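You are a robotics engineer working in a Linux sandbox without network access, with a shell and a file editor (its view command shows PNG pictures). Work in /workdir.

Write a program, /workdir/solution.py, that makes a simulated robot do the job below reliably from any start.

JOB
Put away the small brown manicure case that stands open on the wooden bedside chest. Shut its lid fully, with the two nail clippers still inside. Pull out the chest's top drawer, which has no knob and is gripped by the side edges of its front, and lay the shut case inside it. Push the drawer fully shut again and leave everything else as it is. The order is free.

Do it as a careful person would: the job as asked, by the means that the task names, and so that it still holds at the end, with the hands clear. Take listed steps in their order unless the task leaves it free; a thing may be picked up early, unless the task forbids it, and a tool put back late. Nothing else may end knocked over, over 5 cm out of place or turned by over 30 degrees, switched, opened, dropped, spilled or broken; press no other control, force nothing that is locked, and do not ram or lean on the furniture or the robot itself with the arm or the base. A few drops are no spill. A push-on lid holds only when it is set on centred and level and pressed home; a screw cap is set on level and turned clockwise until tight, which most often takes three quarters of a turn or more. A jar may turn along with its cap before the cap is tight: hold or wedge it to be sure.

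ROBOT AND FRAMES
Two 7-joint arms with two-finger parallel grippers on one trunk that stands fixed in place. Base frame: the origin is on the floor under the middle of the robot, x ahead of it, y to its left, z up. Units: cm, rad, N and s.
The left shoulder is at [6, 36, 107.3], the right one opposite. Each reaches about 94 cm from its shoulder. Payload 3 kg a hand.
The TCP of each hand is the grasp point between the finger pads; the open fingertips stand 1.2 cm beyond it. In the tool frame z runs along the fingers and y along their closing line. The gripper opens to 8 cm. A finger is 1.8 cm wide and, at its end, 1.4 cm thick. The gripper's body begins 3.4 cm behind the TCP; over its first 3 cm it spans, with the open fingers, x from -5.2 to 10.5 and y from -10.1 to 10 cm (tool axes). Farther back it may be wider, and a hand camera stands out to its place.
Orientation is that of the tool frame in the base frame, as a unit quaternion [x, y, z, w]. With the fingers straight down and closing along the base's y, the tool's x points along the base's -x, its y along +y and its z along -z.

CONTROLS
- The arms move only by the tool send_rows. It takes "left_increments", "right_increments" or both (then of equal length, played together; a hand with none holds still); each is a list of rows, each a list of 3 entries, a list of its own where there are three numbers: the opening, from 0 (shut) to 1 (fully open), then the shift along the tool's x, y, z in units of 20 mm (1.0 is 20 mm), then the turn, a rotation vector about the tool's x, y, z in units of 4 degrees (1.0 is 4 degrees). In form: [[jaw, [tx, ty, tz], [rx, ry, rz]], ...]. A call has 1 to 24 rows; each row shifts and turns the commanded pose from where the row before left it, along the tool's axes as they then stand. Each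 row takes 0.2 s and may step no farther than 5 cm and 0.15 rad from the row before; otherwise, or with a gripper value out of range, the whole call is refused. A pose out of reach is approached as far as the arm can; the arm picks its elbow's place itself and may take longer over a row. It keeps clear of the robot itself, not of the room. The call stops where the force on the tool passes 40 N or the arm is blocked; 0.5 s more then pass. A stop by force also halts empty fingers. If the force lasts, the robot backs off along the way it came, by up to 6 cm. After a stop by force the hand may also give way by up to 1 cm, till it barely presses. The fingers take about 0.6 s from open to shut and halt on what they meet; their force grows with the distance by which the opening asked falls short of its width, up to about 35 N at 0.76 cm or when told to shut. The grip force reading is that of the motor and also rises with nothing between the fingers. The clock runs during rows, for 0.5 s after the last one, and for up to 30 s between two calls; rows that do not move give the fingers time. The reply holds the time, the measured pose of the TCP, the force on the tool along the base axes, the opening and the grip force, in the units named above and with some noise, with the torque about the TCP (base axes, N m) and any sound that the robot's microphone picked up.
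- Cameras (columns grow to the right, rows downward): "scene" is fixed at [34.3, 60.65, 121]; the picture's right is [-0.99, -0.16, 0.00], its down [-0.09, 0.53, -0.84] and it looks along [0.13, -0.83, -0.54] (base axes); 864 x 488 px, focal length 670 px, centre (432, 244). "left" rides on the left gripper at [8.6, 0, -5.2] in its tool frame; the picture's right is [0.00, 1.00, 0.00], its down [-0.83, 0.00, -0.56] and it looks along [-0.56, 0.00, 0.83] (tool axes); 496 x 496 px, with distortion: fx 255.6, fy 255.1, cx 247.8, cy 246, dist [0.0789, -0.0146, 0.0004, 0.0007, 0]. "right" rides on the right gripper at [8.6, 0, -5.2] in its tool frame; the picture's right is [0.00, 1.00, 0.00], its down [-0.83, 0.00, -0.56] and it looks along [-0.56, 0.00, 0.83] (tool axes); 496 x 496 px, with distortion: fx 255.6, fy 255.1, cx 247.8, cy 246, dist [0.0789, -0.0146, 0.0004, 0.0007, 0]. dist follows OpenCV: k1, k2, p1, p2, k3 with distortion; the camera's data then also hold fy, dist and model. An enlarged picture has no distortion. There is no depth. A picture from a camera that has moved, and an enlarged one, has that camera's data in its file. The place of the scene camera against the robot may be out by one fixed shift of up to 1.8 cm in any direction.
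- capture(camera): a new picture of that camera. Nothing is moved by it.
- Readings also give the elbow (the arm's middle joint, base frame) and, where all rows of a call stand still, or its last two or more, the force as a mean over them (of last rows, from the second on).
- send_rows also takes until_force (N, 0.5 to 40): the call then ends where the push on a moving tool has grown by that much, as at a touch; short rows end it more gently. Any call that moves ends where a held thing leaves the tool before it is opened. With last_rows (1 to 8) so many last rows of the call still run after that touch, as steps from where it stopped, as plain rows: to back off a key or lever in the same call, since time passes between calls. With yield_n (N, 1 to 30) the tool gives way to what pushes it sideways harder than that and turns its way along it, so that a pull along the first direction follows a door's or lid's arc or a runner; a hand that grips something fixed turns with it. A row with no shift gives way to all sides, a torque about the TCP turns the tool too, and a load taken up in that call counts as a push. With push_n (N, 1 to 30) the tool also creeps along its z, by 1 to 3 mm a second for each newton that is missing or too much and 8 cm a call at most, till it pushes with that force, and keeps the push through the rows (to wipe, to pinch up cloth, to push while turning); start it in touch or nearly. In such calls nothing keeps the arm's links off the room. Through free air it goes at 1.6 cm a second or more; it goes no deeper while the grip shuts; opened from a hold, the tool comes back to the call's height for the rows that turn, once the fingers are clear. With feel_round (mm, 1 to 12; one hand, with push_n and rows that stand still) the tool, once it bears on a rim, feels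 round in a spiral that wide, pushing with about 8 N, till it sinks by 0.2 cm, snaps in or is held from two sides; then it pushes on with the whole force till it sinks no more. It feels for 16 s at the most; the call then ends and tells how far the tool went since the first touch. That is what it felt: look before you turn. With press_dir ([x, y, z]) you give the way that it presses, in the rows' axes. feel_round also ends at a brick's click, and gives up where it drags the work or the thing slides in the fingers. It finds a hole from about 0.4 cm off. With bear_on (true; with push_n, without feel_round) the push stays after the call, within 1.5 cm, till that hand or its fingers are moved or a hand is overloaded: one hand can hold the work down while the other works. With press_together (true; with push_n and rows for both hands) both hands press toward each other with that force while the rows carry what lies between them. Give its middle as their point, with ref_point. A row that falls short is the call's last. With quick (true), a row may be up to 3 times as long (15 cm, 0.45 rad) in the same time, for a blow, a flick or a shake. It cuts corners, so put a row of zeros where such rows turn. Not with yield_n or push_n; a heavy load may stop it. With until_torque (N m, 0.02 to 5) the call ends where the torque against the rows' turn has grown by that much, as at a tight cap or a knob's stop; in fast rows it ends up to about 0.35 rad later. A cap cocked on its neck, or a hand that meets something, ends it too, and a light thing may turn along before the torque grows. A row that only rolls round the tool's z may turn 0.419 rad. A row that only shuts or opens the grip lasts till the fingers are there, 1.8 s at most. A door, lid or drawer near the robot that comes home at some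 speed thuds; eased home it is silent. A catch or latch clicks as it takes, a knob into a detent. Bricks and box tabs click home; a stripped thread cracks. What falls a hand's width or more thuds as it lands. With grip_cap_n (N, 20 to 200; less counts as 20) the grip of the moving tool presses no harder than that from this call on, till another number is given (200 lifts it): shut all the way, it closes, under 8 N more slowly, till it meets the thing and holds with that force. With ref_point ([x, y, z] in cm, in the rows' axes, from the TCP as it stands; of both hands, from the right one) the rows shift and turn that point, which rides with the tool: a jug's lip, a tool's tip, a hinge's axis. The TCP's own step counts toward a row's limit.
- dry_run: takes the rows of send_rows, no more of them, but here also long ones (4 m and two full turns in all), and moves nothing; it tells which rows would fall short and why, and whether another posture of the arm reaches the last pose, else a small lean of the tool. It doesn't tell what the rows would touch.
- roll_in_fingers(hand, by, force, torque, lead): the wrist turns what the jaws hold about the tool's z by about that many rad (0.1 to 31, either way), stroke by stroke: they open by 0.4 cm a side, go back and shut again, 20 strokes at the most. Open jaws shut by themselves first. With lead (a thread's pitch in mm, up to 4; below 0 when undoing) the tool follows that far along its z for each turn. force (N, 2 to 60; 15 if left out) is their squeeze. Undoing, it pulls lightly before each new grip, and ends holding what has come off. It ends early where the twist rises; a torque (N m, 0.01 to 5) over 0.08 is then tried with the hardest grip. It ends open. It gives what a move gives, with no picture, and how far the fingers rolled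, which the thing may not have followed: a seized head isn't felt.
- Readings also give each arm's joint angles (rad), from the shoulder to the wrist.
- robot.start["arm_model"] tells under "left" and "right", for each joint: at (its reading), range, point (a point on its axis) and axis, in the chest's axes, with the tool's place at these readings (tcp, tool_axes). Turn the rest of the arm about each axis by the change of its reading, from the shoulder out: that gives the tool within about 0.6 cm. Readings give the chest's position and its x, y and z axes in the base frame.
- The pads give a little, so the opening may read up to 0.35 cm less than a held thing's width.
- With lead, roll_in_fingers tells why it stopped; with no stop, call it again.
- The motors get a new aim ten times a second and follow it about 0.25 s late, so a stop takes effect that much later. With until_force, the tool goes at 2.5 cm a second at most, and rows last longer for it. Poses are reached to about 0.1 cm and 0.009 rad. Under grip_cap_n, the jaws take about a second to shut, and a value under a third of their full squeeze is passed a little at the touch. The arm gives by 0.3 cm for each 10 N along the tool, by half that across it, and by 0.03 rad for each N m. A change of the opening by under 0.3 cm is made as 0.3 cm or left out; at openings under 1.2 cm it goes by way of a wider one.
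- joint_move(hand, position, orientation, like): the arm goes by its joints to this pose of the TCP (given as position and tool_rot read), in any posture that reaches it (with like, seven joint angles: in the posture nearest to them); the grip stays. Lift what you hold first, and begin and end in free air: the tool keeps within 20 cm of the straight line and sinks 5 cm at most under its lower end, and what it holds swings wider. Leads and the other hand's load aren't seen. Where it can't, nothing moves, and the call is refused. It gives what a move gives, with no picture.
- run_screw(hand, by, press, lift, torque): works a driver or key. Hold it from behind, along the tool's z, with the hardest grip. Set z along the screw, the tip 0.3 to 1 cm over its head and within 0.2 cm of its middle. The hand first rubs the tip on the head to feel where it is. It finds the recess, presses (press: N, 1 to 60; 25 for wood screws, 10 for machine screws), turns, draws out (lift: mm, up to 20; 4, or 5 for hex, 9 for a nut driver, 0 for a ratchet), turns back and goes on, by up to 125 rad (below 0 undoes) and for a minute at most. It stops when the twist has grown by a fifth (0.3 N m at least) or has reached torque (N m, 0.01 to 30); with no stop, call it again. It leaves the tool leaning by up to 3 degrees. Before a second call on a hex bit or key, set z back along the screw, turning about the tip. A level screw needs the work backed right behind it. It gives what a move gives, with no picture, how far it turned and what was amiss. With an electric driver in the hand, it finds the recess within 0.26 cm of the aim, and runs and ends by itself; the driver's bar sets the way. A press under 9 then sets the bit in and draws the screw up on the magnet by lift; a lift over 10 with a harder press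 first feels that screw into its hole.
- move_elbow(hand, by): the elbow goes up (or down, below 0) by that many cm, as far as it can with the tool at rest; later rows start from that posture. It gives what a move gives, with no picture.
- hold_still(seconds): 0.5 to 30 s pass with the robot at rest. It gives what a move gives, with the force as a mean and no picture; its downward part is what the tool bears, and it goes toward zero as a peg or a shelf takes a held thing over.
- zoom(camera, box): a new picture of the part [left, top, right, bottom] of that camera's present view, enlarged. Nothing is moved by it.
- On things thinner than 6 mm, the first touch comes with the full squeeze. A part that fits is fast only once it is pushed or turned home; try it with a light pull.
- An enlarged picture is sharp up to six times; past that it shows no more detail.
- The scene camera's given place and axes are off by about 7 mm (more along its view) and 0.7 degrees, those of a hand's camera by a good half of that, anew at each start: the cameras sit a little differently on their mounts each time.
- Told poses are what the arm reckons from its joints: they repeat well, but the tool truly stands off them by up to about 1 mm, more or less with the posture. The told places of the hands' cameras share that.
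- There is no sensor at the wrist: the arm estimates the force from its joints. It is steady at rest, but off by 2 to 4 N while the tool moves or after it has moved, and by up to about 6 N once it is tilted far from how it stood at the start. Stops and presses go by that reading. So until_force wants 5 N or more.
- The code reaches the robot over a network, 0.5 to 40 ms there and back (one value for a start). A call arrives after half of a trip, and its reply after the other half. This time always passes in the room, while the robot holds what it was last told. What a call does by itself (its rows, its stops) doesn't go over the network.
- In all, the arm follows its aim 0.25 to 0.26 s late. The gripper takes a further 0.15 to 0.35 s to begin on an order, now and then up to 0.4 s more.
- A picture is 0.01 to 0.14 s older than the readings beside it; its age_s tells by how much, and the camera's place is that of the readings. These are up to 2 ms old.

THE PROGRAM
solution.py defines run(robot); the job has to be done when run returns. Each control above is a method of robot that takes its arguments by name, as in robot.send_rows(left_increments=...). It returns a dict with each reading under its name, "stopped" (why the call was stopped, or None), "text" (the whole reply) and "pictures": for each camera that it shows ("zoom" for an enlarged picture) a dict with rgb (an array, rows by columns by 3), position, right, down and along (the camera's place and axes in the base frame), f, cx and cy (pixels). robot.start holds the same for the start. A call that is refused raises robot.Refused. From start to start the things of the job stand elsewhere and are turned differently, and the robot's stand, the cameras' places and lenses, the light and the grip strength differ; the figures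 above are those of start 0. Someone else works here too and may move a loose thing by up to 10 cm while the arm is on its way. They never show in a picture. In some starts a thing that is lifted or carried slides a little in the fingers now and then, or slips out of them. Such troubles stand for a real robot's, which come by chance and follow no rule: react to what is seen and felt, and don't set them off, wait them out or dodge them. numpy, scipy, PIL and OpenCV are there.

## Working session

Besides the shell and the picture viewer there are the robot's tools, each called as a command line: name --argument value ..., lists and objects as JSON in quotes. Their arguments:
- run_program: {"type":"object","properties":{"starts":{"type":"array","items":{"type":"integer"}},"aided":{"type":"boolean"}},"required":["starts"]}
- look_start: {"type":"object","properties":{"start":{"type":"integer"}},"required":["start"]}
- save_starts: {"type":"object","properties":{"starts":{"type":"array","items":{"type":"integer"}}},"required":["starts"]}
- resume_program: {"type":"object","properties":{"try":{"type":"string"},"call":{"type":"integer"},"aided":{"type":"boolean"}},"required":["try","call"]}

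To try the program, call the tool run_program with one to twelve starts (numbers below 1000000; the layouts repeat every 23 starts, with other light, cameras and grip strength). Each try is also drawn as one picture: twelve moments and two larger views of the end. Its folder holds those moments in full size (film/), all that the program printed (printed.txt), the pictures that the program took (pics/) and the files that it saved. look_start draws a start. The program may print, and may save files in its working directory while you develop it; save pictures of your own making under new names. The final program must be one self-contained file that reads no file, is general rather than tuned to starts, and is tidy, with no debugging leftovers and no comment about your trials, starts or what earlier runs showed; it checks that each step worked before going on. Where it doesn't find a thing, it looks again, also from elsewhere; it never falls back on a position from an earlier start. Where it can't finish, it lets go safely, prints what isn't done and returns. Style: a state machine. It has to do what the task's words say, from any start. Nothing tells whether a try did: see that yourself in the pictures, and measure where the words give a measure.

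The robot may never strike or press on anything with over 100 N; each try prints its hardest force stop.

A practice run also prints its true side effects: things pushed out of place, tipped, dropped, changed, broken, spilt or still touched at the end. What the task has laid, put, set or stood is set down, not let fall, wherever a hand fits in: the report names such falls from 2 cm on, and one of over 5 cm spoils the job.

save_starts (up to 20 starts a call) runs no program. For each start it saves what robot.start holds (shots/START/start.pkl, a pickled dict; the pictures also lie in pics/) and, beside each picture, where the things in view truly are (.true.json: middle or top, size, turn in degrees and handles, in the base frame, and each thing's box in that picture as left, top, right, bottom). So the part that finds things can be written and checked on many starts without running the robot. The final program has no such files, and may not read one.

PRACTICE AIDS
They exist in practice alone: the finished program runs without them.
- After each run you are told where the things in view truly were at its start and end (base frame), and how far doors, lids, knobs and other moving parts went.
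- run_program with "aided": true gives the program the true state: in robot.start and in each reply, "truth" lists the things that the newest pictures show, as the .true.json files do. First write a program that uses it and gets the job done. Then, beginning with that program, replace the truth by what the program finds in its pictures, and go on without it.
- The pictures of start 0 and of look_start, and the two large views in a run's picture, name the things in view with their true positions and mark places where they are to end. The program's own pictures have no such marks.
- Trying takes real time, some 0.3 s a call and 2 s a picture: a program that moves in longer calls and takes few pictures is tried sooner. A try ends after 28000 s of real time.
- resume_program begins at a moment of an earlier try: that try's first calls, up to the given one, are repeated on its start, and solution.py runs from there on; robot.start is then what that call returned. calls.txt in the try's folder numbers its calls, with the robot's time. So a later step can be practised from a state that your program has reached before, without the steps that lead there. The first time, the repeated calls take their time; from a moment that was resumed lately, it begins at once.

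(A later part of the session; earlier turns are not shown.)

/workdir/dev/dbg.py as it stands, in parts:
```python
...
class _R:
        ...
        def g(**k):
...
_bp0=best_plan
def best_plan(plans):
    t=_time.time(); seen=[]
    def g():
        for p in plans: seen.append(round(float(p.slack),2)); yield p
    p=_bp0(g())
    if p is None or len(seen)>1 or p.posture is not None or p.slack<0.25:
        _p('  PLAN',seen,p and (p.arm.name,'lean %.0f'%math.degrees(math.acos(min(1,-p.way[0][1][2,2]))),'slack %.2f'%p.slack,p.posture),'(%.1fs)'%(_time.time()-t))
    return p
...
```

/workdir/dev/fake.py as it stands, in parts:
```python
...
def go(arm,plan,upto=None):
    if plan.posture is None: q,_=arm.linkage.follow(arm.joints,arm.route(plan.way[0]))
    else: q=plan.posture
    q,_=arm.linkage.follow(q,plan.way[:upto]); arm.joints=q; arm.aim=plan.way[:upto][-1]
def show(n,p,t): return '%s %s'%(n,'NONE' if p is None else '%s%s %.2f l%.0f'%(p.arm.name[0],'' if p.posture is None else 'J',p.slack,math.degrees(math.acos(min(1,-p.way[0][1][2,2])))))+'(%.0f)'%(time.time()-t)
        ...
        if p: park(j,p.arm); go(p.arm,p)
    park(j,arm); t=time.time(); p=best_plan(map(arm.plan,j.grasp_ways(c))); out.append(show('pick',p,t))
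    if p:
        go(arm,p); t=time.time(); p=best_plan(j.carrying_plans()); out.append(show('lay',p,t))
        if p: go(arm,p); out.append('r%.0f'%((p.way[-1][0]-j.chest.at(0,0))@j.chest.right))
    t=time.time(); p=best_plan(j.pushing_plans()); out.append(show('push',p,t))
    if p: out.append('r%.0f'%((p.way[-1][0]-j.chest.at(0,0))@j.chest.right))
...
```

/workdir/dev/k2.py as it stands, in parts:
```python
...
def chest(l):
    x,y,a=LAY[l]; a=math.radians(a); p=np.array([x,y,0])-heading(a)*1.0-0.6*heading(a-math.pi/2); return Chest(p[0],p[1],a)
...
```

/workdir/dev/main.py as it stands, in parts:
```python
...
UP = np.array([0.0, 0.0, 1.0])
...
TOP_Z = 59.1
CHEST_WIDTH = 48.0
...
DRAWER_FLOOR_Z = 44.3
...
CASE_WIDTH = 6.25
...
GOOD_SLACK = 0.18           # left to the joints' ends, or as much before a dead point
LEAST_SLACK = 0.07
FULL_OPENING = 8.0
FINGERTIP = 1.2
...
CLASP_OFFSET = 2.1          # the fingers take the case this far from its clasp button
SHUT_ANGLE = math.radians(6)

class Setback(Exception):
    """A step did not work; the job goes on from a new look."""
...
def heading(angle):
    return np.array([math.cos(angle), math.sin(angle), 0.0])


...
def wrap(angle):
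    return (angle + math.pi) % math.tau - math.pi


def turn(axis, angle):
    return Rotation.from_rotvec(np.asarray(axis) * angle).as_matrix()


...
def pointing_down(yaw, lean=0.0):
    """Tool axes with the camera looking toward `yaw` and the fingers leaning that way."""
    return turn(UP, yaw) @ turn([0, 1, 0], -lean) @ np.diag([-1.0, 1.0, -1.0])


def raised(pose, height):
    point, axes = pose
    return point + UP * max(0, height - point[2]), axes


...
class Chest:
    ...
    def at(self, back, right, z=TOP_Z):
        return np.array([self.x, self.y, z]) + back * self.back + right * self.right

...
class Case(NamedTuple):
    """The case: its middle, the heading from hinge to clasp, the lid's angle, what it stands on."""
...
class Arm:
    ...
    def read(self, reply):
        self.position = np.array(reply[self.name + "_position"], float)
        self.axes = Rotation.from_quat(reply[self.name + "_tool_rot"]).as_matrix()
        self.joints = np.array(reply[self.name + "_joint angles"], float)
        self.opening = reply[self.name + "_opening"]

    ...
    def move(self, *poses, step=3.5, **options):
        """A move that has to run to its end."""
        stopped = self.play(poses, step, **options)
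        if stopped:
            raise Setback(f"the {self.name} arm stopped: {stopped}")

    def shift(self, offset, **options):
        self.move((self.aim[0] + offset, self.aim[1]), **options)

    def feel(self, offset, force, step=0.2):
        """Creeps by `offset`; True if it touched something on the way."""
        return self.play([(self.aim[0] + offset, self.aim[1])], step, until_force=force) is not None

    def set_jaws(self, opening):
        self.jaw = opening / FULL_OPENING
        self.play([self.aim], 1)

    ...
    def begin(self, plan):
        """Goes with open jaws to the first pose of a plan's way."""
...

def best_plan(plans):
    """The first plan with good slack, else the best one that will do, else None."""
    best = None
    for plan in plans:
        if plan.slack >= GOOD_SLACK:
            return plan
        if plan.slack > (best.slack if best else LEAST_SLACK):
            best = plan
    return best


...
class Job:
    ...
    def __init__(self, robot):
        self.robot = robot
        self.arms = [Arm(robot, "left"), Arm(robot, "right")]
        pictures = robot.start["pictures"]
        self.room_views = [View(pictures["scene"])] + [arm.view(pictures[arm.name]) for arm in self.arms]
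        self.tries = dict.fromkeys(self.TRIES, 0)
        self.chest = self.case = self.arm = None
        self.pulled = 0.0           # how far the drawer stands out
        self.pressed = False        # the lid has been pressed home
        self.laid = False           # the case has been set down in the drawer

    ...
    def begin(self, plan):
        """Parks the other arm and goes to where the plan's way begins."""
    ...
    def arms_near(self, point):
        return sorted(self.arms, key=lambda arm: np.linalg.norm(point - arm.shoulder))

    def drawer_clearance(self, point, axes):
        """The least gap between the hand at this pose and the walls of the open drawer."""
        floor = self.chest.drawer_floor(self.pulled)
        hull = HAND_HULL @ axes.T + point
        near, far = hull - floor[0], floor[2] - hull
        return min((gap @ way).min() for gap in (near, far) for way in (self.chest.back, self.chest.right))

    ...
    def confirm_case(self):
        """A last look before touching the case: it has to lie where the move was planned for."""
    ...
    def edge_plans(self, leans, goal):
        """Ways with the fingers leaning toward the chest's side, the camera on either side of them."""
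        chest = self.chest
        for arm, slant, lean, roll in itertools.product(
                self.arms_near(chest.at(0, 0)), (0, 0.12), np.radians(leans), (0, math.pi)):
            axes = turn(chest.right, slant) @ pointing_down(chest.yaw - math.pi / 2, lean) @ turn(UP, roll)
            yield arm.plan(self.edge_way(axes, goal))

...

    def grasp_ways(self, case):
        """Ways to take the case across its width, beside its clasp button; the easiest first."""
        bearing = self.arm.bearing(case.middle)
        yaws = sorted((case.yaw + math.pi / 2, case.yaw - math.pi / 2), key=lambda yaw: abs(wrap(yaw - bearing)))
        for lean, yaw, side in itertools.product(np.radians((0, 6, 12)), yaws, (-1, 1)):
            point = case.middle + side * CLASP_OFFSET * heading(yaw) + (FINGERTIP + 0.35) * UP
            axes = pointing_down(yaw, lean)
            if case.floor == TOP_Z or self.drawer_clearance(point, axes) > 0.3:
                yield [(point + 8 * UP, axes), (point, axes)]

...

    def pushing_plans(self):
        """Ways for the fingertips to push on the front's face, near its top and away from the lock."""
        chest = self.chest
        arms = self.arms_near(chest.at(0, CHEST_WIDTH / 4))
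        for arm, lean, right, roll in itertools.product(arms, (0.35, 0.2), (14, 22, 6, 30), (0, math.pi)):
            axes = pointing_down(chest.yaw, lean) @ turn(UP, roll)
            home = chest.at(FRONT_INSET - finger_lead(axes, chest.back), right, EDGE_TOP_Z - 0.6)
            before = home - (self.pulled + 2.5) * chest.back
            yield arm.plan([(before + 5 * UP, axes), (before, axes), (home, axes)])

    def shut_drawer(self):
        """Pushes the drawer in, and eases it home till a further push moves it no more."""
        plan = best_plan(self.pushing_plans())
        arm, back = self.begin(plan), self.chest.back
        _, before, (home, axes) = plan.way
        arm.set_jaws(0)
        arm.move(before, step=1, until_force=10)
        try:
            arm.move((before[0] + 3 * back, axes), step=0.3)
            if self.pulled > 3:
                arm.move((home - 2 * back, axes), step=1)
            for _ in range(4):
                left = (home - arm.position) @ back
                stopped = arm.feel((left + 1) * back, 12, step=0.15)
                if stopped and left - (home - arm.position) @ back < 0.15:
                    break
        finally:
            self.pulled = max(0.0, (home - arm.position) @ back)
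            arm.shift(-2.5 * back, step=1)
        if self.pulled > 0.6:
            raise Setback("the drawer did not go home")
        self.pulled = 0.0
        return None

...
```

```bash
cd /workdir/dev; python - <<'E'
s=open('main.py').read()
s=s.replace('''        for arm, slant, lean, roll in itertools.product(
                self.arms_near(chest.at(0, 0)), (0, 0.12), np.radians(leans), (0, math.pi)):
''','''        for slant, lean, arm, roll in itertools.product(
                (0, 0.12), np.radians(leans), self.arms_near(chest.at(0, 0)), (0, math.pi)):
''')
old=s[s.index('    def grasp_ways(self, case):'):s.index('    def pushing_plans')]
new='''    def grasps(self):
        """Poses across the case's width, beside its clasp button; the easiest first."""
        case, bearing = self.case, self.arm.bearing(self.case.middle)
        yaws = sorted((case.yaw + math.pi / 2, case.yaw - math.pi / 2), key=lambda yaw: abs(wrap(yaw - bearing)))
        for lean, yaw, side in itertools.product(np.radians((0, 6, 12)), yaws, (-1, 1)):
            point = case.middle + side * CLASP_OFFSET * heading(yaw) + GRASP_HEIGHT * UP
            if case.floor == TOP_Z or self.drawer_clearance(point, pointing_down(yaw, lean)) > 0.3:
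                yield point, yaw, lean

    def resting_poses(self, lean):
        """Poses that hold the case on the drawer's floor, as near its front as the hand fits in."""
        for quarter, aside in itertools.product((0, -1), (0, -4, 4, -7.5, 7.5)):
            axes = pointing_down(self.chest.yaw + quarter * math.pi / 2, lean)
            for back in np.arange(-self.pulled, 0, 0.25):
                point = self.chest.at(back, CHEST_WIDTH / 2 + aside, DRAWER_FLOOR_Z + GRASP_HEIGHT)
                if self.drawer_clearance(point, axes) > 1.3:
                    yield point, axes
                    break

    def carrying_plans(self):
        """Ways from above the case down to it, low over top and drawer, and down to the drawer's floor."""
        for point, yaw, lean in self.grasps():
            taking = [(point + rise * UP, pointing_down(yaw, lean)) for rise in (8, 0, CARRY_LIFT)]
            if self.arm.plan(taking).slack > LEAST_SLACK:
                for rest in self.resting_poses(lean):
                    yield self.arm.plan(taking + [raised(rest, point[2] + CARRY_LIFT), rest])

    def holds_case(self):
        return CASE_WIDTH - 0.6 < self.arm.opening < CASE_WIDTH + 1.2

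    def pick_case(self):
        """Takes the shut case across its width."""
        planned, plan = self.case, best_plan(self.carrying_plans())
        if plan is None:
            return self.drag_case if planned.floor == TOP_Z else self.shut_drawer
        arm = self.begin(plan)
        _, (point, axes), _, *self.carry = plan.way
        self.case = self.confirm_case()
        swing = turn(UP, self.case.yaw - planned.yaw)
        point, axes = self.case.middle + swing @ (point - planned.middle), swing @ axes
        self.laid = False
        try:
            arm.move((point + 3.5 * UP, axes), step=1.5)
            arm.move((point, axes), step=0.4, until_force=8)
            arm.set_jaws(0)
            if not self.holds_case():
                raise Setback("the case is not between the fingers")
        except Setback:
            arm.set_jaws(FULL_OPENING)
            raise
        return self.lay_case

    def lay_case(self):
        """Carries the case into the drawer, and lets go once it bears on the floor."""
        arm, case, (point, axes) = self.arm, self.case, self.arm.aim
        over_rest, (rest, rest_axes) = self.carry
        try:
            for pose, step in (((point + CARRY_LIFT * UP, axes), 0.8), (over_rest, 2), ((rest + 3 * UP, rest_axes), 2)):
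                arm.move(pose, step=step, swing=0.1)
                if not self.holds_case():
                    raise Setback("the case slipped from the fingers")
            self.laid = arm.feel(-3.8 * UP, 7)
        except Setback:
            self.case = None
            if self.holds_case():
                arm.feel(-UP * (arm.position[2] - rest[2] + 0.5), 7, step=0.4)
            raise
        finally:
            arm.set_jaws(FULL_OPENING)
        swing = rest_axes @ axes.T
        x, y, _ = rest + swing @ (case.middle - point)
        self.case = Case(x, y, case.yaw + math.atan2(swing[1, 0], swing[0, 0]), 0.0, DRAWER_FLOOR_Z)
        arm.shift(3 * UP, step=1)
        return self.inspect

'''
s=s.replace(old,new)
s=s.replace("SHUT_ANGLE =","GRASP_HEIGHT = FINGERTIP + 0.35\nCARRY_LIFT = 2.5\nSHUT_ANGLE =")
s=s.replace("self.chest = self.case = self.arm = None","self.chest = self.case = self.arm = self.carry = None")
s=s.replace('''        for arm, lean, right, roll in itertools.product(arms, (0.35, 0.2), (14, 22, 6, 30), (0, math.pi)):''','''        for arm, lean, right, roll in itertools.product(arms, (0.35, 0.2), (14, 22, 6, 30), (0, math.pi)):''')
s=s.replace('''        plan = best_plan(self.pushing_plans())
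''','''        plan = best_plan(self.pushing_plans(), 2 * GOOD_SLACK)
''')
s=s.replace('''def best_plan(plans):
    """The first plan with good slack,''','''def best_plan(plans, enough=GOOD_SLACK):
    """The first plan with slack enough,''').replace("if plan.slack >= GOOD_SLACK:\n            return plan","if plan.slack >= enough:\n            return plan")
open('main.py','w').write(s)
d=open('dbg.py').read(); d=d.replace('def best_plan(plans):','def best_plan(plans,*a):').replace('_bp0(g())','_bp0(g(),*a)'); open('dbg.py','w').write(d)
f=open('fake.py').read()
f=f.replace("p=best_plan(map(arm.plan,j.grasp_ways(c))); out.append(show('pick',p,t))","p=best_plan(j.carrying_plans()); out.append(show('pick',p,t))")
f=f.replace("        go(arm,p); t=time.time(); p=best_plan(j.carrying_plans()); out.append(show('lay',p,t))\n","")
f=f.replace("best_plan(j.pushing_plans())","best_plan(j.pushing_plans(),2*GOOD_SLACK)")
open('fake.py','w').write(f)
E
OMP_NUM_THREADS=1 python fake.py $(seq 0 22); cat main.py dbg.py > ../solution.py
```

```text
0 d67 lid r 0.54 l0(0) | edge l 0.31 l40(0) | edge rJ 0.32 l0(0) | pick r 0.25 l0(0) | r24 | push l 0.31 l20(1) | r6
1 d61 lid r 0.62 l0(0) | edge lJ 0.45 l40(0) | edge l 0.20 l0(0) | pick r 0.36 l0(0) | r24 | push l 0.37 l11(1) | r14
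2 d66 lid r 0.43 l0(0) | edge l 0.21 l40(0) | edge rJ 0.33 l0(0) | pick r 0.33 l0(0) | r24 | push rJ 0.24 l11(1) | r30
3 d65 lid r 0.45 l0(0) | edge l 0.19 l40(0) | edge rJ 0.33 l0(0) | pick r 0.33 l0(0) | r24 | push rJ 0.24 l11(1) | r30
4 d73 lid r 0.21 l0(0) | edge l 0.23 l40(0) | edge rJ 0.33 l0(0) | pick r 0.33 l0(0) | r24 | push l 0.24 l20(1) | r6
5 d74 lid l 0.25 l0(0) | edge lJ 0.36 l40(0) | edge lJ 0.32 l0(0) | pick lJ 0.22 l0(0) | r16 | push l 0.42 l20(0) | r14
6 d60 lid r 0.58 l0(0) | edge l 0.33 l40(0) | edge l 0.34 l0(0) | pick r 0.36 l0(0) | r24 | push l 0.39 l11(1) | r6
7 d75 lid r 0.27 l5(0) | edge r 0.18 l25(0) | edge r 0.30 l0(0) | pick r 0.31 l0(0) | r24 | push rJ 0.27 l11(1) | r30
8 d68 lid l 0.32 l0(0) | edge lJ 0.19 l25(0) | edge lJ 0.29 l0(0) | pick lJ 0.20 l0(0) | r20 | push l 0.45 l20(0) | r14
9 d73 lid r 0.24 l10(0) | edge l 0.23 l40(0) | edge rJ 0.33 l0(0) | pick r 0.28 l0(0) | r24 | push rJ 0.24 l11(1) | r30
10 d63 lid r 0.62 l0(0) | edge l 0.33 l40(0) | edge l 0.35 l0(0) | pick r 0.36 l0(0) | r24 | push l 0.39 l11(1) | r6
11 d65 lid r 0.58 l0(0) | edge l 0.31 l40(0) | edge rJ 0.32 l0(0) | pick r 0.25 l0(0) | r24 | push l 0.31 l20(1) | r6
12 d70 lid l 0.21 l0(0) | edge lJ 0.19 l25(0) | edge lJ 0.29 l0(0) | pick lJ 0.20 l0(0) | r20 | push l 0.45 l20(0) | r14
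13 d71 lid r 0.43 l0(0) | edge r 0.19 l25(0) | edge r 0.37 l0(0) | pick r 0.31 l0(0) | r24 | push rJ 0.28 l11(1) | r30
14 d67 lid r 0.52 l0(0) | edge l 0.33 l40(0) | edge l 0.34 l0(0) | pick r 0.36 l0(0) | r24 | push l 0.39 l11(1) | r6
15 d72 lid l 0.35 l0(0) | edge lJ 0.36 l40(0) | edge lJ 0.32 l0(0) | pick lJ 0.21 l0(0) | r16 | push l 0.41 l20(0) | r14
16 d69 lid l 0.49 l0(0) | edge lJ 0.19 l25(0) | edge lJ 0.29 l0(0) | pick lJ 0.19 l0(0) | r20 | push l 0.37 l20(0) | r14
17 d71 lid r 0.42 l0(0) | edge l 0.41 l40(0) | edge l 0.28 l0(0) | pick r 0.36 l0(0) | r24 | push l 0.39 l11(1) | r6
18 d72 lid l 0.34 l0(0) | edge lJ 0.19 l25(0) | edge lJ 0.29 l0(0) | pick lJ 0.20 l0(0) | r20 | push l 0.44 l20(0) | r14
19 d77 lid l 0.23 l10(0) | edge lJ 0.36 l40(0) | edge lJ 0.32 l0(0) | pick lJ 0.23 l6(1) | r16 | push l 0.40 l20(0) | r14
20 d70 lid r 0.19 l0(0) | edge l 0.34 l40(0) | edge l 0.34 l0(0) | pick r 0.36 l0(0) | r24 | push l 0.39 l11(1) | r6
21 d73 lid r 0.22 l10(0) | edge l 0.19 l40(0) | edge rJ 0.33 l0(0) | pick r 0.27 l0(0) | r24 | push rJ 0.24 l11(1) | r30
22 d72 lid l 0.36 l0(0) | edge lJ 0.36 l40(0) | edge lJ 0.32 l0(0) | pick lJ 0.22 l0(0) | r16 | push l 0.41 l20(0) | r14
```

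run_program --starts '[7,8,15,2]' --aided true

```text
start 7: the program ran to its end; ended at 147 s after 72 calls; force stops 0; side effects: none; picture: runs/010_start7/film.png
truly, at the start (base frame, cm): brown manicure case lid middle [82.1, -38.1, 63.4], turned to 85.1 degrees (shut 0.0, open 180.0); bedside chest top drawer middle [88.9, -40.1, 47.0], slid to 0.0 (shut 0.0, open 33.0); manicure case middle [80.8, -41.4, 59.6], turned -22.0 degrees; drawer lock middle [71.4, -60.9, 52.9], turned to -0.0 degrees (shut 0.0, open 90.0)
truly, at the end (base frame, cm): brown manicure case lid middle [85.7, -40.5, 46.1], turned to 1.0 degrees (shut 0.0, open 180.0); bedside chest top drawer middle [88.9, -40.1, 47.0], slid to -0.0 (shut 0.0, open 33.0); manicure case middle [85.7, -40.5, 44.8], turned 0.0 degrees
truly, parts that move: brown manicure case lid turns from 0 (shut) to 180 (open) degrees: 85.1 at the start, 0 to 85.1 on the way, 1 at the end; bedside chest top drawer slides from 0 (shut) to 330 (open) mm: 0 at the start, 0 to 246.9 on the way, -0 at the end; drawer lock turns from 0 (shut) to 90 (open) degrees: -0 at the start, -0 to -0 on the way, -0 at the end; brown set pusher elastic slides from 0 (shut) to 6 (open) mm: -0 at the start, -0 to -0 on the way, -0 at the end; brown set ear pick elastic slides from 0 (shut) to 6 (open) mm: -0 at the start, -0 to -0 on the way, -0 at the end; brown set tweezers elastic slides from 0 (shut) to 6 (open) mm: -0 at the start, -0 to -0 on the way, -0 at the end; brown set file elastic slides from 0 (shut) to 6 (open) mm: -0 at the start, -0 to -0 on the way, -0 at the end; brown set small nail clipper lever turns from 0 (shut) to 174 (open) degrees: -0 at the start, -0 to -0 on the way, -0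 at the end
The shut case lies in the shut drawer.

start 8: the program ran to its end; ended at 148 s after 73 calls; force stops 0; side effects: none; picture: runs/010_start8/film.png
truly, at the start (base frame, cm): brown manicure case lid middle [71.1, 5.8, 63.4], turned to 85.1 degrees (shut 0.0, open 180.0); bedside chest top drawer middle [77.1, 20.4, 47.0], slid to 0.0 (shut 0.0, open 33.0); manicure case middle [68.4, 8.1, 59.6], turned -131.0 degrees; brown case clasp button middle [66.0, 10.2, 59.9], slid to -0.0 (shut 0.0, open 0.2); brown set pusher elastic middle [70.9, 6.2, 65.2], slid to -0.0 (shut 0.0, open 0.6); brown set large clipper elastic middle [68.3, 10.1, 59.7], slid to 0.24 (shut 0.0, open 0.6); brown set large nail clipper lever middle [68.0, 9.8, 59.8], turned to -0.0 degrees (shut 0.0, open 174.0); brown set large nail clipper jaw middle [68.1, 9.9, 59.7], turned to -0.0 degrees (shut 0.0, open 2.0); large nail clipper middle [68.5, 10.3, 59.5], turned -131.0 degrees; brown set ear pick elastic middle [71.0, 6.1, 64.2], slid to -0.0 (shut 0.0, open 0.6); brown set tweezers elastic middle [71.1, 6.0, 63.0], slid to -0.0 (shut 0.0, open 0.6); brown set spare elastic middle [69.4, 9.2, 59.4], slid to -0.0 (shut 0.0, open 0.6); brown set file elastic middle [71.1, 6.0, 61.7], slid to -0.0 (shut 0.0, open 0.6); brown set small clipper elastic middle [70.3, 8.3, 59.7], slid to 0.24 (shut 0.0, open 0.6); brown set small nail clipper lever middle [70.1, 8.0, 59.8], turned to -0.0 degrees (shut 0.0, open 174.0); brown set small nail clipper jaw middle [70.1, 8.1, 59.7], turned to -0.0 degrees (shut 0.0, open 2.0)
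truly, at the end (base frame, cm): brown manicure case lid middle [72.5, 20.4, 46.1], turned to 1.0 degrees (shut 0.0, open 180.0); bedside chest top drawer middle [77.1, 20.4, 47.0], slid to 0.0 (shut 0.0, open 33.0); manicure case middle [72.5, 20.4, 44.8], turned -136.0 degrees; desk lamp middle [51.0, -82.0, 97.8], turned -37.0 degrees
truly, parts that move: brown manicure case lid turns from 0 (shut) to 180 (open) degrees: 85.1 at the start, 0 to 85.1 on the way, 1 at the end; bedside chest top drawer slides from 0 (shut) to 330 (open) mm: 0 at the start, 0 to 249.9 on the way, 0 at the end; brown case clasp button slides from 0 (shut) to 2 (open) mm: -0 at the start, -0 to -0 on the way, -0 at the end; brown set pusher elastic slides from 0 (shut) to 6 (open) mm: -0 at the start, -0 to -0 on the way, -0 at the end; brown set large clipper elastic slides from 0 (shut) to 6 (open) mm: 2.4 at the start, 2.4 to 2.4 on the way, 2.4 at the end; brown set large nail clipper lever turns from 0 (shut) to 174 (open) degrees: -0 at the start, -0 to -0 on the way, -0 at the end; brown set large nail clipper jaw turns from 0 (shut) to 2 (open) degrees: -0 at the start, -0 to -0 on the way, -0 at the end; brown set ear pick elastic slides from 0 (shut) to 6 (open) mm: -0 at the start, -0 to -0 on the way, -0 at the end
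The shut case lies in the shut drawer.

start 15: the program ran to its end; ended at 144 s after 73 calls; force stops 0; side effects: none; picture: runs/010_start15/film.png
truly, at the start (base frame, cm): brown manicure case lid middle [71.7, 13.8, 63.4], turned to 85.0 degrees (shut 0.0, open 180.0); bedside chest top drawer middle [84.2, 27.5, 47.0], slid to 0.0 (shut 0.0, open 33.0); manicure case middle [75.0, 15.1, 59.6], turned 111.0 degrees
truly, at the end (base frame, cm): brown manicure case lid middle [77.9, 29.6, 46.1], turned to 1.0 degrees (shut 0.0, open 180.0); bedside chest top drawer middle [84.2, 27.5, 47.0], slid to 0.0 (shut 0.0, open 33.0); manicure case middle [77.8, 29.6, 44.8], turned -135.0 degrees; desk lamp middle [58.0, -74.9, 97.8], turned -37.0 degrees; desk lamp cord middle [70.8, -64.9, 78.4]
truly, parts that move: brown manicure case lid turns from 0 (shut) to 180 (open) degrees: 85 at the start, 0 to 85 on the way, 1 at the end; bedside chest top drawer slides from 0 (shut) to 330 (open) mm: 0 at the start, 0 to 249.7 on the way, 0 at the end; brown set large clipper elastic slides from 0 (shut) to 6 (open) mm: 2.4 at the start, 2.4 to 2.4 on the way, 2.4 at the end; drawer lock turns from 0 (shut) to 90 (open) degrees: -0 at the start, -0 to -0 on the way, -0 at the end; brown set ear pick elastic slides from 0 (shut) to 6 (open) mm: -0 at the start, -0 to -0 on the way, -0 at the end; brown set tweezers elastic slides from 0 (shut) to 6 (open) mm: -0 at the start, -0 to -0 on the way, -0 at the end; brown case clasp button slides from 0 (shut) to 2 (open) mm: -0 at the start, -0 to -0 on the way, -0 at the end; brown set file elastic slides from 0 (shut) to 6 (open) mm: -0 at the start, -0 to -0 on the way, -0 at the end
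The shut case lies in the shut drawer.

start 2: the program ran to its end; ended at 151 s after 74 calls; force stops 0; side effects: none; picture: runs/010_start2/film.png
truly, at the start (base frame, cm): brown manicure case lid middle [74.8, -27.9, 63.4], turned to 85.1 degrees (shut 0.0, open 180.0); bedside chest top drawer middle [83.9, -25.1, 47.0], slid to 0.0 (shut 0.0, open 33.0); manicure case middle [71.4, -28.9, 59.6], turned -73.0 degrees; brown case clasp button middle [68.3, -29.9, 59.9], slid to -0.0 (shut 0.0, open 0.2); brown set pusher elastic middle [74.4, -27.8, 65.2], slid to -0.0 (shut 0.0, open 0.6); brown set large nail clipper lever middle [69.7, -28.3, 59.8], turned to -0.0 degrees (shut 0.0, open 174.0); brown set large nail clipper jaw middle [69.7, -28.2, 59.7], turned to -0.0 degrees (shut 0.0, open 2.0); brown set large clipper elastic middle [69.6, -27.9, 59.7], slid to 0.24 (shut 0.0, open 0.6); brown set ear pick elastic middle [74.4, -27.8, 64.2], slid to -0.0 (shut 0.0, open 0.6); large nail clipper middle [69.6, -27.7, 59.5], turned -73.0 degrees; brown set tweezers elastic middle [74.6, -27.8, 63.0], slid to -0.0 (shut 0.0, open 0.6); brown set spare elastic middle [71.0, -27.5, 59.4], slid to -0.0 (shut 0.0, open 0.6); brown set small nail clipper lever middle [72.3, -27.6, 59.8], turned to -0.0 degrees (shut 0.0, open 174.0); drawer lock middle [66.3, -45.9, 52.9], turned to -0.0 degrees (shut 0.0, open 90.0); brown set small nail clipper jaw middle [72.3, -27.5, 59.7], turned to -0.0 degrees (shut 0.0, open 2.0); brown set small clipper elastic middle [72.2, -27.2, 59.7], slid to 0.24 (shut 0.0, open 0.6)
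truly, at the end (base frame, cm): bedside chest top drawer middle [83.9, -25.1, 47.0], slid to -0.0 (shut 0.0, open 33.0)
truly, parts that move: brown manicure case lid turns from 0 (shut) to 180 (open) degrees: 85.1 at the start, 0 to 85.1 on the way, 1 at the end; bedside chest top drawer slides from 0 (shut) to 330 (open) mm: 0 at the start, 0 to 249.4 on the way, -0 at the end; brown case clasp button slides from 0 (shut) to 2 (open) mm: -0 at the start, -0 to -0 on the way, -0 at the end; brown set pusher elastic slides from 0 (shut) to 6 (open) mm: -0 at the start, -0 to -0 on the way, -0 at the end; brown set large nail clipper lever turns from 0 (shut) to 174 (open) degrees: -0 at the start, -0 to -0 on the way, -0 at the end; brown set large nail clipper jaw turns from 0 (shut) to 2 (open) degrees: -0 at the start, -0 to -0 on the way, -0 at the end; brown set large clipper elastic slides from 0 (shut) to 6 (open) mm: 2.4 at the start, 2.4 to 2.4 on the way, 2.4 at the end; brown set ear pick elastic slides from 0 (shut) to 6 (open) mm: -0 at the start, -0 to -0 on the way, -0 at the end
The shut case lies in the shut drawer.
```

```bash
cd /workdir/runs; for s in 7 8; do echo == $s; sed -n '/STATE open_drawer/,$p' 010_start$s/log.txt | sed -e "s/{'until_force': \([0-9]*\)}/uf\1/" -e 's/stopped in row \([0-9]*\).*/STOP \1/' -e 's/ el \[[^]]*\]//' | cut -c1-260 | grep -v capture; done
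```

```text
== 7
STATE open_drawer
  PLAN [-1.0, -1.0, -1.0, -1.0, -1.0, -1.0, -1.0, -1.0, -0.03, -0.02, -1.0, -1.0, 0.03, 0.16, -1.0, -1.0, -1.0, -1.0, -1.0, -1.0, -0.03, 0.07, -1.0, -1.0, -0.01, 0.18, -1.0, -1.0, 0.05, 0.24] ('right', 'lean 26', 'slack 0.24', None) (0.5s)
21 t 44.6 right 24  [72.31, -13.76, 63.52] F [-0.5, 0.5, -0.1] o 8.0 q [ 0.37  1.26  0.05  1.19 -0.68  0.87 -0.66] 
22 t 45.5 right 2  [72.43, -13.77, 57.4] F [0.2, 1.2, 0.9] o 8.0 q [ 0.38  1.47  0.04  0.98 -0.66  0.87 -0.68] 
  CHEST n=1 69.91 -16.65 -0.30 {0, 3} ERR back 0.11 right -0.85 yaw -0.30
24 t 47.5 right 7  [70.93, -14.5, 55.22] F [0.9, 1.6, -1.0] o 2.75 q [ 0.38  1.48  0.03  1.02 -0.67  0.82 -0.64] 
25 t 51.3 right 19 uf7 [70.88, -16.2, 55.19] F [-1.1, 2.9, 0.2] o 2.75 q [ 0.36  1.45  0.02  1.08 -0.68  0.79 -0.64] ['STOP 16
26 t 52.0 right 1  [71.0, -16.03, 55.23] F [0.3, -0.3, -1.0] o 2.75 q [ 0.36  1.46  0.02  1.07 -0.68  0.79 -0.65] 
27 t 53.1 right 1  [70.85, -16.0, 55.17] F [-3.2, -0.1, 0.6] o 1.82 q [ 0.36  1.46  0.02  1.07 -0.68  0.8  -0.65] 
28 t 54.8 right 6  [69.42, -16.01, 55.16] F [4.6, 2.9, -1.2] o 1.82 q [ 0.37  1.41  0.01  1.16 -0.7   0.76 -0.61] 
29 t 56.5 right 6  [63.95, -16.01, 55.16] F [3.7, 0.3, -0.9] o 1.86 q [ 0.42  1.28 -0.02  1.44 -0.75  0.64 -0.47] 
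30 t 57.5 right 1  [63.83, -15.98, 55.26] F [0.6, 1.3, -0.4] o 2.85 q [ 0.42  1.28 -0.03  1.45 -0.76  0.63 -0.45] 
31 t 58.6 right 3  [63.9, -13.69, 55.22] F [-0.3, -0.5, -0.2] o 2.85 q [ 0.45  1.3  -0.01  1.4  -0.74  0.67 -0.46] 
STATE open_drawer
32 t 63.9 right 24  [64.97, -13.96, 73.15] F [0.0, 0.6, 0.1] o 7.97 q [ 0.39  0.8  -0.04  1.84  0.06  0.51  0.77] 
33 t 67.5 right 15  [65.55, -14.13, 58.32] F [0.4, 1.0, 0.6] o 7.97 q [ 0.54  1.21 -0.17  1.55  0.4   0.42  1.69] 
34 t 69.4 right 7  [64.01, -14.92, 56.23] F [-0.1, 0.3, 0.4] o 2.85 q [ 0.53  1.23 -0.15  1.57  0.41  0.37  1.67] 
35 t 73.3 right 17 uf7 [63.98, -17.36, 56.26] F [-0.4, 0.4, -0.1] o 2.85 q [ 0.49  1.22 -0.15  1.61  0.41  0.34  1.63] 
36 t 74.4 right 1  [63.97, -17.36, 56.25] F [-0.5, 0.6, -0.4] o 1.7 q [ 0.49  1.22 -0.15  1.61  0.41  0.34  1.62] 
37 t 76.7 right 9  [55.06, -17.35, 56.26] F [4.9, -3.8, -0.5] o 1.7 q [ 0.51  1.1  -0.07  1.93  0.48  0.12  1.58] 
38 t 79.1 right 9  [46.19, -17.32, 56.26] F [4.7, -4.7, -0.2] o 1.7 q [ 0.49  1.05  0.05  2.17  0.54 -0.09  1.55] 
39 t 80.4 right 1  [46.19, -17.32, 56.27] F [1.3, 0.8, 0.1] o 2.82 q [ 0.49  1.05  0.05  2.17  0.54 -0.09  1.55] 
40 t 81.7 right 4  [46.04, -13.84, 56.27] F [0.0, -0.3, -0.7] o 2.82 q [ 0.57  1.06  0.03  2.13  0.57 -0.05  1.6 ] 
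STATE inspect
41 t 87.1 right 24  [80.57, -41.56, 73.24] F [0.2, 0.3, 0.5] o 8.0 q [-0.15  1.12  0.1   1.19 -0.13  0.84 -0.53] 
42 t 87.8 right 1  [80.84, -41.37, 73.16] F [0.1, 0.0, 0.5] o 8.0 q [-0.14  1.13  0.11  1.17 -0.13  0.84 -0.54] 
44 t 90.8 right 12  [80.84, -41.4, 73.07] F [0.3, 0.3, -0.4] o 8.0 q [-0.01  1.13 -0.1   1.18  0.12  0.83  0.55] 
  CASE n=2 80.80 -41.45 yaw 248.1 lid 1.7 z 59.1 iou 0.974 ERR -0.10 -0.05 yaw 0.1 lid 0.7 (0.3s)
STATE pick_case
46 t 92.9 right 6  [78.92, -40.6, 68.66] F [0.0, 0.2, -0.8] o 8.0 q [-0.03  1.17 -0.04  1.23  0.06  0.75  0.29] 
  CASE n=1 80.80 -41.50 yaw 248.1 lid 2.3 z 59.1 iou 0.980 ERR -0.10 -0.10 yaw 0.1 lid 1.3 (0.0s)
48 t 94.3 right 4  [78.88, -40.6, 64.18] F [0.0, 0.2, 0.2] o 8.0 q [-0.03  1.29 -0.04  1.13  0.06  0.73  0.29] 
49 t 96.6 right 9 uf8 [78.9, -40.62, 60.6] F [-0.3, 1.1, 1.0] o 8.0 q [-0.04  1.41 -0.04  1.    0.06  0.74  0.29] 
50 t 98.2 right 1  [78.88, -40.62, 60.62] F [1.1, -0.3, -0.7] o 5.95 q [-0.04  1.4  -0.04  1.01  0.06  0.73  0.29] 
STATE lay_case
51 t 99.6 right 4  [78.87, -40.63, 63.09] F [-0.2, 0.2, -0.9] o 5.95 q [-0.03  1.32 -0.04  1.1   0.06  0.72  0.29] 
52 t 102.3 right 11  [58.9, -40.5, 63.18] F [0.1, 0.1, -1.0] o 5.95 q [-0.11  0.9   0.02  2.08 -0.06  0.16 -0.04] 
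53 t 104.4 right 8  [58.84, -40.49, 48.85] F [0.1, 0.0, -0.2] o 5.95 q [-0.1   1.32  0.01  1.73 -0.05  0.08 -0.04] 
54 t 108.3 right 19 uf7 [58.87, -40.52, 45.79] F [-0.2, 0.3, -1.1] o 5.95 q [-0.1   1.42  0.01  1.63 -0.05  0.09 -0.04] ['STOP 17
55 t 109.5 right 1  [58.87, -40.53, 45.79] F [-0.7, 0.7, 0.3] o 7.97 q [-0.1   1.42  0.01  1.63 -0.05  0.09 -0.04] 
56 t 110.6 right 3  [58.88, -40.51, 48.76] F [0.4, -0.4, -1.2] o 7.97 q [-0.1   1.32  0.01  1.73 -0.06  0.09 -0.04] 
STATE inspect
57 t 113.7 right 13  [61.03, -40.53, 73.12] F [-0.2, 0.6, -0.9] o 7.97 q [-0.21  0.66  0.11  2.14 -0.22  0.35 -0.44] 
59 t 116.7 right 12  [61.03, -40.49, 73.1] F [0.6, -0.2, -0.9] o 7.97 q [ 0.03  0.66 -0.09  2.14  0.16  0.35  0.49] 
  CASE n=2 60.91 -40.52 yaw 269.4 lid 0.0 z 44.3 iou 0.897 ERR -0.09 -0.02 yaw -0.6 lid -1.0 (0.3s)
STATE shut_drawer
  PLAN [0.12, 0.02, 0.14, 0.1, 0.18, -0.0, 0.22, 0.23, 0.22, -0.0, 0.25, 0.1, 0.19, -0.01, 0.28, -0.04, -1.0, -1.0, -1.0, -1.0, -1.0, -1.0, -1.0, -1.0, -1.0, -1.0, -1.0, -1.0, -1.0, -1.0, -1.0, -1.0] ('right', 'lean 11', 'slack 0.28', array([ 0.84,  0.3 , -0.8
61 t 118.9 right 3  [60.98, -40.46, 81.12] F [0.4, 0.4, -0.9] o 7.97 q [ 0.07  0.46 -0.14  2.21  0.13  0.48  0.51] 
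62 t 122.3 right 0 JOINT [41.64, -46.48, 81.11] like [ 0.84  0.3  -0.87  2.73  1.51  0.22 -1.46] q [ 0.79  0.28 -0.83  2.73  1.48  0.2  -1.45] []
63 t 124.2 right 6  [41.56, -46.5, 60.57] F [0.2, 0.8, 1.0] o 7.97 q [ 0.62  1.07 -0.56  2.33  2.29  0.56 -1.95] 
64 t 125.9 right 1  [41.56, -46.5, 60.58] F [0.2, 0.8, 1.0] o 0.0 q [ 0.62  1.07 -0.56  2.33  2.29  0.56 -1.95] 
65 t 128.4 right 5 uf10 [41.63, -46.53, 55.57] F [0.0, 0.3, 1.0] o 0.0 q [ 0.6   1.22 -0.52  2.21  2.37  0.58 -1.96] 
66 t 131.1 right 11  [44.53, -46.5, 55.6] F [-4.1, 1.2, 0.9] o 0.0 q [ 0.58  1.23 -0.51  2.14  2.29  0.54 -1.89] 
67 t 136.2 right 23  [66.82, -46.6, 55.66] F [-3.9, -0.3, 1.9] o 0.0 q [ 0.44  1.41 -0.57  1.54  1.54  0.48 -1.09] 
68 t 140.5 right 21 uf12 [68.92, -46.66, 55.68] F [-1.1, -0.4, -0.3] o 0.0 q [ 0.42  1.45 -0.58  1.46  1.49  0.5  -1.02] ['heard: thud', 'STOP 18
69 t 141.8 right 7 uf12 [68.92, -46.65, 55.71] F [-2.6, 0.9, 1.4] o 0.0 q [ 0.42  1.44 -0.58  1.46  1.48  0.5  -1.02] ['STOP 4
70 t 143.0 right 3  [66.45, -46.64, 55.65] F [-0.2, 0.5, 0.5] o 0.0 q [ 0.42  1.4  -0.55  1.55  1.54  0.46 -1.12] 
STATE finish
71 t 146.5 right 15  [43.89, -36.07, 92.11] F [0.3, 0.4, 0.1] o 8.0 q [ 2.    0.6  -1.89  2.72  0.83  0.82 -0.59] 
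72 t 147.3 right 1  [43.96, -36.0, 92.39] F [0.3, -0.6, -0.2] o 8.0 q [ 2.    0.61 -1.9   2.72  0.81  0.84 -0.59] 
== 8
STATE open_drawer
  PLAN [0.08, 0.1, -1.0, -1.0, 0.09, 0.07, -1.0, -1.0, 0.11, 0.1, -1.0, -1.0, 0.18, 0.17, -1.0, -1.0, -0.02, -0.0, -1.0, -1.0, -0.02, -0.05, -1.0, -1.0, -0.01, -0.03, -1.0, -1.0, 0.04, 0.02, -1.0, -1.0] ('left', 'lean 25', 'slack 0.18', array([ 0.85,  0.27, -0
21 t 40.5 left 3  [68.25, 7.99, 81.11] F [1.1, -0.9, -0.2] o 8.01 q [ 0.21  0.77  0.24  1.65 -0.25  0.75 -0.45] 
22 t 44.1 left 0 JOINT [46.61, 26.96, 81.07] like [ 0.85  0.27 -0.52  2.6   1.88  0.32 -2.25] q [ 0.82  0.26 -0.5   2.6   1.89  0.31 -2.25] []
23 t 46.0 left 7  [46.65, 26.99, 57.31] F [-1.2, 0.3, 1.0] o 8.01 q [ 0.76  1.07 -0.4   2.19  2.45  0.68 -2.62] 
  CHEST n=1 47.05 23.25 45.08 {4} ERR back -0.14 right -0.64 yaw 0.08
25 t 48.0 left 7  [46.26, 25.48, 55.41] F [-1.6, 0.7, 0.4] o 2.8 q [ 0.78  1.12 -0.38  2.15  2.5   0.67 -2.62] 
26 t 51.7 left 19 uf7 [47.37, 24.45, 55.42] F [-1.0, -0.5, 0.8] o 2.8 q [ 0.79  1.12 -0.37  2.11  2.49  0.63 -2.58] ['STOP 16
27 t 52.4 left 1  [47.21, 24.54, 55.4] F [-0.5, -1.1, 0.0] o 2.8 q [ 0.79  1.12 -0.37  2.11  2.49  0.63 -2.59] 
28 t 53.7 left 1  [47.22, 24.53, 55.42] F [0.8, -1.4, -0.1] o 1.68 q [ 0.79  1.12 -0.37  2.11  2.48  0.64 -2.59] 
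29 t 55.5 left 6  [46.23, 23.53, 55.39] F [4.4, 0.5, -0.4] o 1.68 q [ 0.81  1.11 -0.36  2.13  2.52  0.63 -2.6 ] 
30 t 57.2 left 6  [42.19, 19.51, 55.42] F [4.5, -0.1, 0.6] o 1.68 q [ 0.91  1.09 -0.32  2.18  2.67  0.61 -2.64] 
31 t 58.9 left 1  [42.19, 19.51, 55.42] F [0.2, -0.5, 0.5] o 2.8 q [ 0.91  1.09 -0.32  2.18  2.66  0.61 -2.64] 
32 t 60.1 left 3  [40.61, 20.98, 55.44] F [0.8, 0.4, 0.7] o 2.8 q [ 0.92  1.09 -0.33  2.24  2.69  0.67 -2.67] 
STATE open_drawer
  PLAN [0.28] ('left', 'lean 0', 'slack 0.28', array([ 1.82,  0.63, -1.21,  2.64,  1.21,  0.63, -1.24])) (0.1s)
33 t 62.3 left 8  [40.56, 21.09, 81.03] F [0.5, -0.9, 0.7] o 8.01 q [ 0.96  0.2  -0.41  2.66  2.23  0.21 -2.41] 
34 t 64.6 left 0 JOINT [42.03, 21.78, 81.11] like [ 1.82  0.63 -1.21  2.64  1.21  0.63 -1.24] q [ 1.78  0.57 -1.19  2.65  1.16  0.58 -1.21] []
35 t 66.6 left 7  [42.03, 21.76, 58.18] F [0.5, -1.0, 0.5] o 8.01 q [ 1.3   1.18 -0.57  2.21  1.87  0.55 -1.65] 
36 t 68.5 left 7  [41.61, 20.15, 56.16] F [-0.4, 1.0, 1.1] o 2.77 q [ 1.3   1.22 -0.53  2.15  1.89  0.53 -1.62] 
37 t 72.4 left 17 uf7 [43.19, 18.47, 56.21] F [-0.3, -0.3, -0.2] o 2.77 q [ 1.3   1.23 -0.55  2.11  1.82  0.53 -1.54] 
38 t 73.6 left 1  [43.21, 18.49, 56.21] F [0.3, 0.6, -0.2] o 1.68 q [ 1.3   1.23 -0.55  2.11  1.82  0.53 -1.54] 
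39 t 76.1 left 10  [36.93, 12.21, 56.21] F [5.3, 3.1, 0.7] o 1.71 q [ 1.44  1.17 -0.45  2.14  1.86  0.43 -1.43] 
40 t 78.4 left 9  [30.63, 5.93, 56.24] F [5.0, 0.6, -0.1] o 1.71 q [ 1.53  1.12 -0.35  2.13  1.83  0.33 -1.25] 
41 t 79.3 left 1  [30.51, 5.86, 56.21] F [-0.2, 0.0, 0.1] o 2.8 q [ 1.53  1.12 -0.35  2.13  1.83  0.33 -1.25] 
42 t 80.7 left 4  [28.31, 8.1, 56.22] F [0.3, -0.7, -0.8] o 2.8 q [ 1.54  1.11 -0.33  2.19  1.97  0.32 -1.38] 
STATE inspect
43 t 84.8 left 18  [68.4, 8.12, 73.11] F [-1.8, 0.3, 0.4] o 8.01 q [ 1.06  1.18 -0.8   1.52  1.    0.91  0.09] 
45 t 87.8 left 12  [68.41, 8.05, 73.09] F [-0.5, 0.7, 0.9] o 8.01 q [ 0.97  1.09 -0.65  1.53  0.84  0.81 -1.04] 
  CASE n=2 68.40 7.99 yaw 138.9 lid 0.0 z 59.1 iou 0.978 ERR -0.10 -0.11 yaw -0.1 lid -1.0 (0.3s)
STATE pick_case
  PLAN [0.12, 0.21] ('left', 'lean 0', 'slack 0.21', array([ 0.82,  0.8 , -0.42,  1.66,  0.43,  0.78,  1.05])) (0.2s)
47 t 89.4 left 3  [68.36, 8.12, 81.09] F [1.0, 0.3, -0.4] o 8.01 q [ 1.03  0.94 -0.74  1.61  0.78  0.9  -1.02] 
48 t 92.9 left 0 JOINT [67.02, 6.42, 81.11] like [ 0.82  0.8  -0.42  1.66  0.43  0.78  1.05] q [ 0.8   0.79 -0.4   1.66  0.41  0.78  1.06] []
49 t 94.4 left 4  [67.04, 6.43, 68.68] F [0.3, -0.3, -0.3] o 8.01 q [ 0.73  1.05 -0.31  1.54  0.46  0.63  1.04] 
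  CASE n=1 68.43 8.19 yaw 138.9 lid 1.1 z 59.1 iou 0.989 ERR -0.07 0.09 yaw -0.1 lid 0.1 (0.0s)
51 t 95.8 left 4  [67.04, 6.57, 64.23] F [0.1, 0.0, 0.8] o 8.01 q [ 0.7   1.16 -0.28  1.46  0.47  0.59  1.04] 
52 t 98.1 left 9 uf8 [67.01, 6.63, 60.66] F [0.1, 0.5, -1.4] o 8.01 q [ 0.68  1.25 -0.26  1.38  0.47  0.57  1.05] 
53 t 99.9 left 1  [67.01, 6.59, 60.72] F [-0.1, 0.1, -1.2] o 5.91 q [ 0.68  1.25 -0.27  1.38  0.47  0.57  1.05] 
STATE lay_case
54 t 101.3 left 4  [66.99, 6.6, 63.13] F [0.2, 0.0, -1.1] o 5.91 q [ 0.69  1.19 -0.27  1.44  0.47  0.58  1.05] 
55 t 103.4 left 8  [53.33, 1.36, 63.12] F [0.3, 0.8, -0.3] o 5.91 q [ 0.89  1.   -0.21  1.84  0.55  0.35  1.04] 
56 t 105.5 left 8  [53.33, 1.24, 48.79] F [0.0, 0.2, -0.7] o 5.91 q [ 0.83  1.41 -0.15  1.48  0.54  0.29  1.07] 
57 t 109.5 left 19 uf7 [53.36, 1.25, 45.92] F [-0.2, 1.9, 0.1] o 5.91 q [ 0.83  1.51 -0.15  1.37  0.53  0.3   1.09] ['STOP 17
58 t 110.6 left 1  [53.36, 1.26, 45.91] F [-0.4, 1.1, -0.6] o 8.01 q [ 0.83  1.51 -0.15  1.37  0.53  0.3   1.09] 
59 t 111.8 left 3  [53.36, 1.28, 48.88] F [1.2, 0.2, -0.7] o 8.01 q [ 0.83  1.41 -0.15  1.48  0.54  0.29  1.07] 
STATE inspect
60 t 115.3 left 15  [54.97, 2.83, 73.03] F [0.4, 0.7, -1.0] o 8.01 q [ 0.76  0.74 -0.15  1.99  0.25  0.44  0.43] 
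62 t 118.3 left 12  [54.98, 2.84, 73.08] F [0.8, 0.0, 0.3] o 8.01 q [ 0.53  0.73  0.06  1.99 -0.09  0.43 -0.55] 
  CASE n=2 54.65 2.56 yaw 134.8 lid 0.6 z 44.3 iou 0.808 ERR -0.15 -0.24 yaw 0.8 lid -0.4 (0.4s)
STATE shut_drawer
64 t 123.6 left 22  [36.9, -6.75, 60.67] F [-0.2, 0.1, -0.6] o 8.01 q [ 1.64  1.15 -0.51  1.95  0.53  0.35  1.64] 
65 t 125.3 left 1  [36.92, -6.7, 60.65] F [-0.4, 0.2, -1.0] o 0.0 q [ 1.64  1.15 -0.51  1.95  0.53  0.35  1.63] 
66 t 128.4 left 5 uf10 [36.97, -6.71, 55.62] F [-1.3, 0.8, -1.2] o 0.0 q [ 1.42  1.2  -0.35  1.87  0.06  0.27  1.98] 
67 t 131.0 left 10  [39.0, -4.69, 55.64] F [-4.7, -1.3, -2.2] o 0.0 q [ 1.46  1.23 -0.41  1.88  0.34  0.25  1.75] 
68 t 136.1 left 23  [54.71, 11.03, 55.62] F [-3.5, -1.1, -1.0] o 0.0 q [ 1.    1.24 -0.38  1.87  0.25  0.08  1.41] 
69 t 140.8 left 22 uf12 [56.32, 12.63, 55.65] F [-0.6, 0.3, -1.8] o 0.0 q [ 0.95  1.25 -0.38  1.86  0.24  0.07  1.37] ['heard: thud', 'STOP 21
70 t 142.5 left 7 uf12 [56.25, 12.67, 55.61] F [-1.5, 0.4, -1.1] o 0.0 q [ 0.95  1.25 -0.38  1.86  0.24  0.08  1.38] ['STOP 6
71 t 143.6 left 3  [54.52, 10.88, 55.63] F [-0.2, 1.6, -2.3] o 0.0 q [ 1.01  1.24 -0.38  1.88  0.26  0.08  1.41] 
STATE finish
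72 t 147.5 left 16  [43.82, 36.1, 92.12] F [-0.3, 0.0, -0.6] o 8.01 q [ 0.7  -0.31 -0.76  2.77 -0.37  0.63  0.27] 
73 t 148.2 left 1  [44.01, 35.94, 92.29] F [-0.1, -0.1, -1.6] o 8.01 q [ 0.71 -0.31 -0.77  2.76 -0.35  0.64  0.26] 
```

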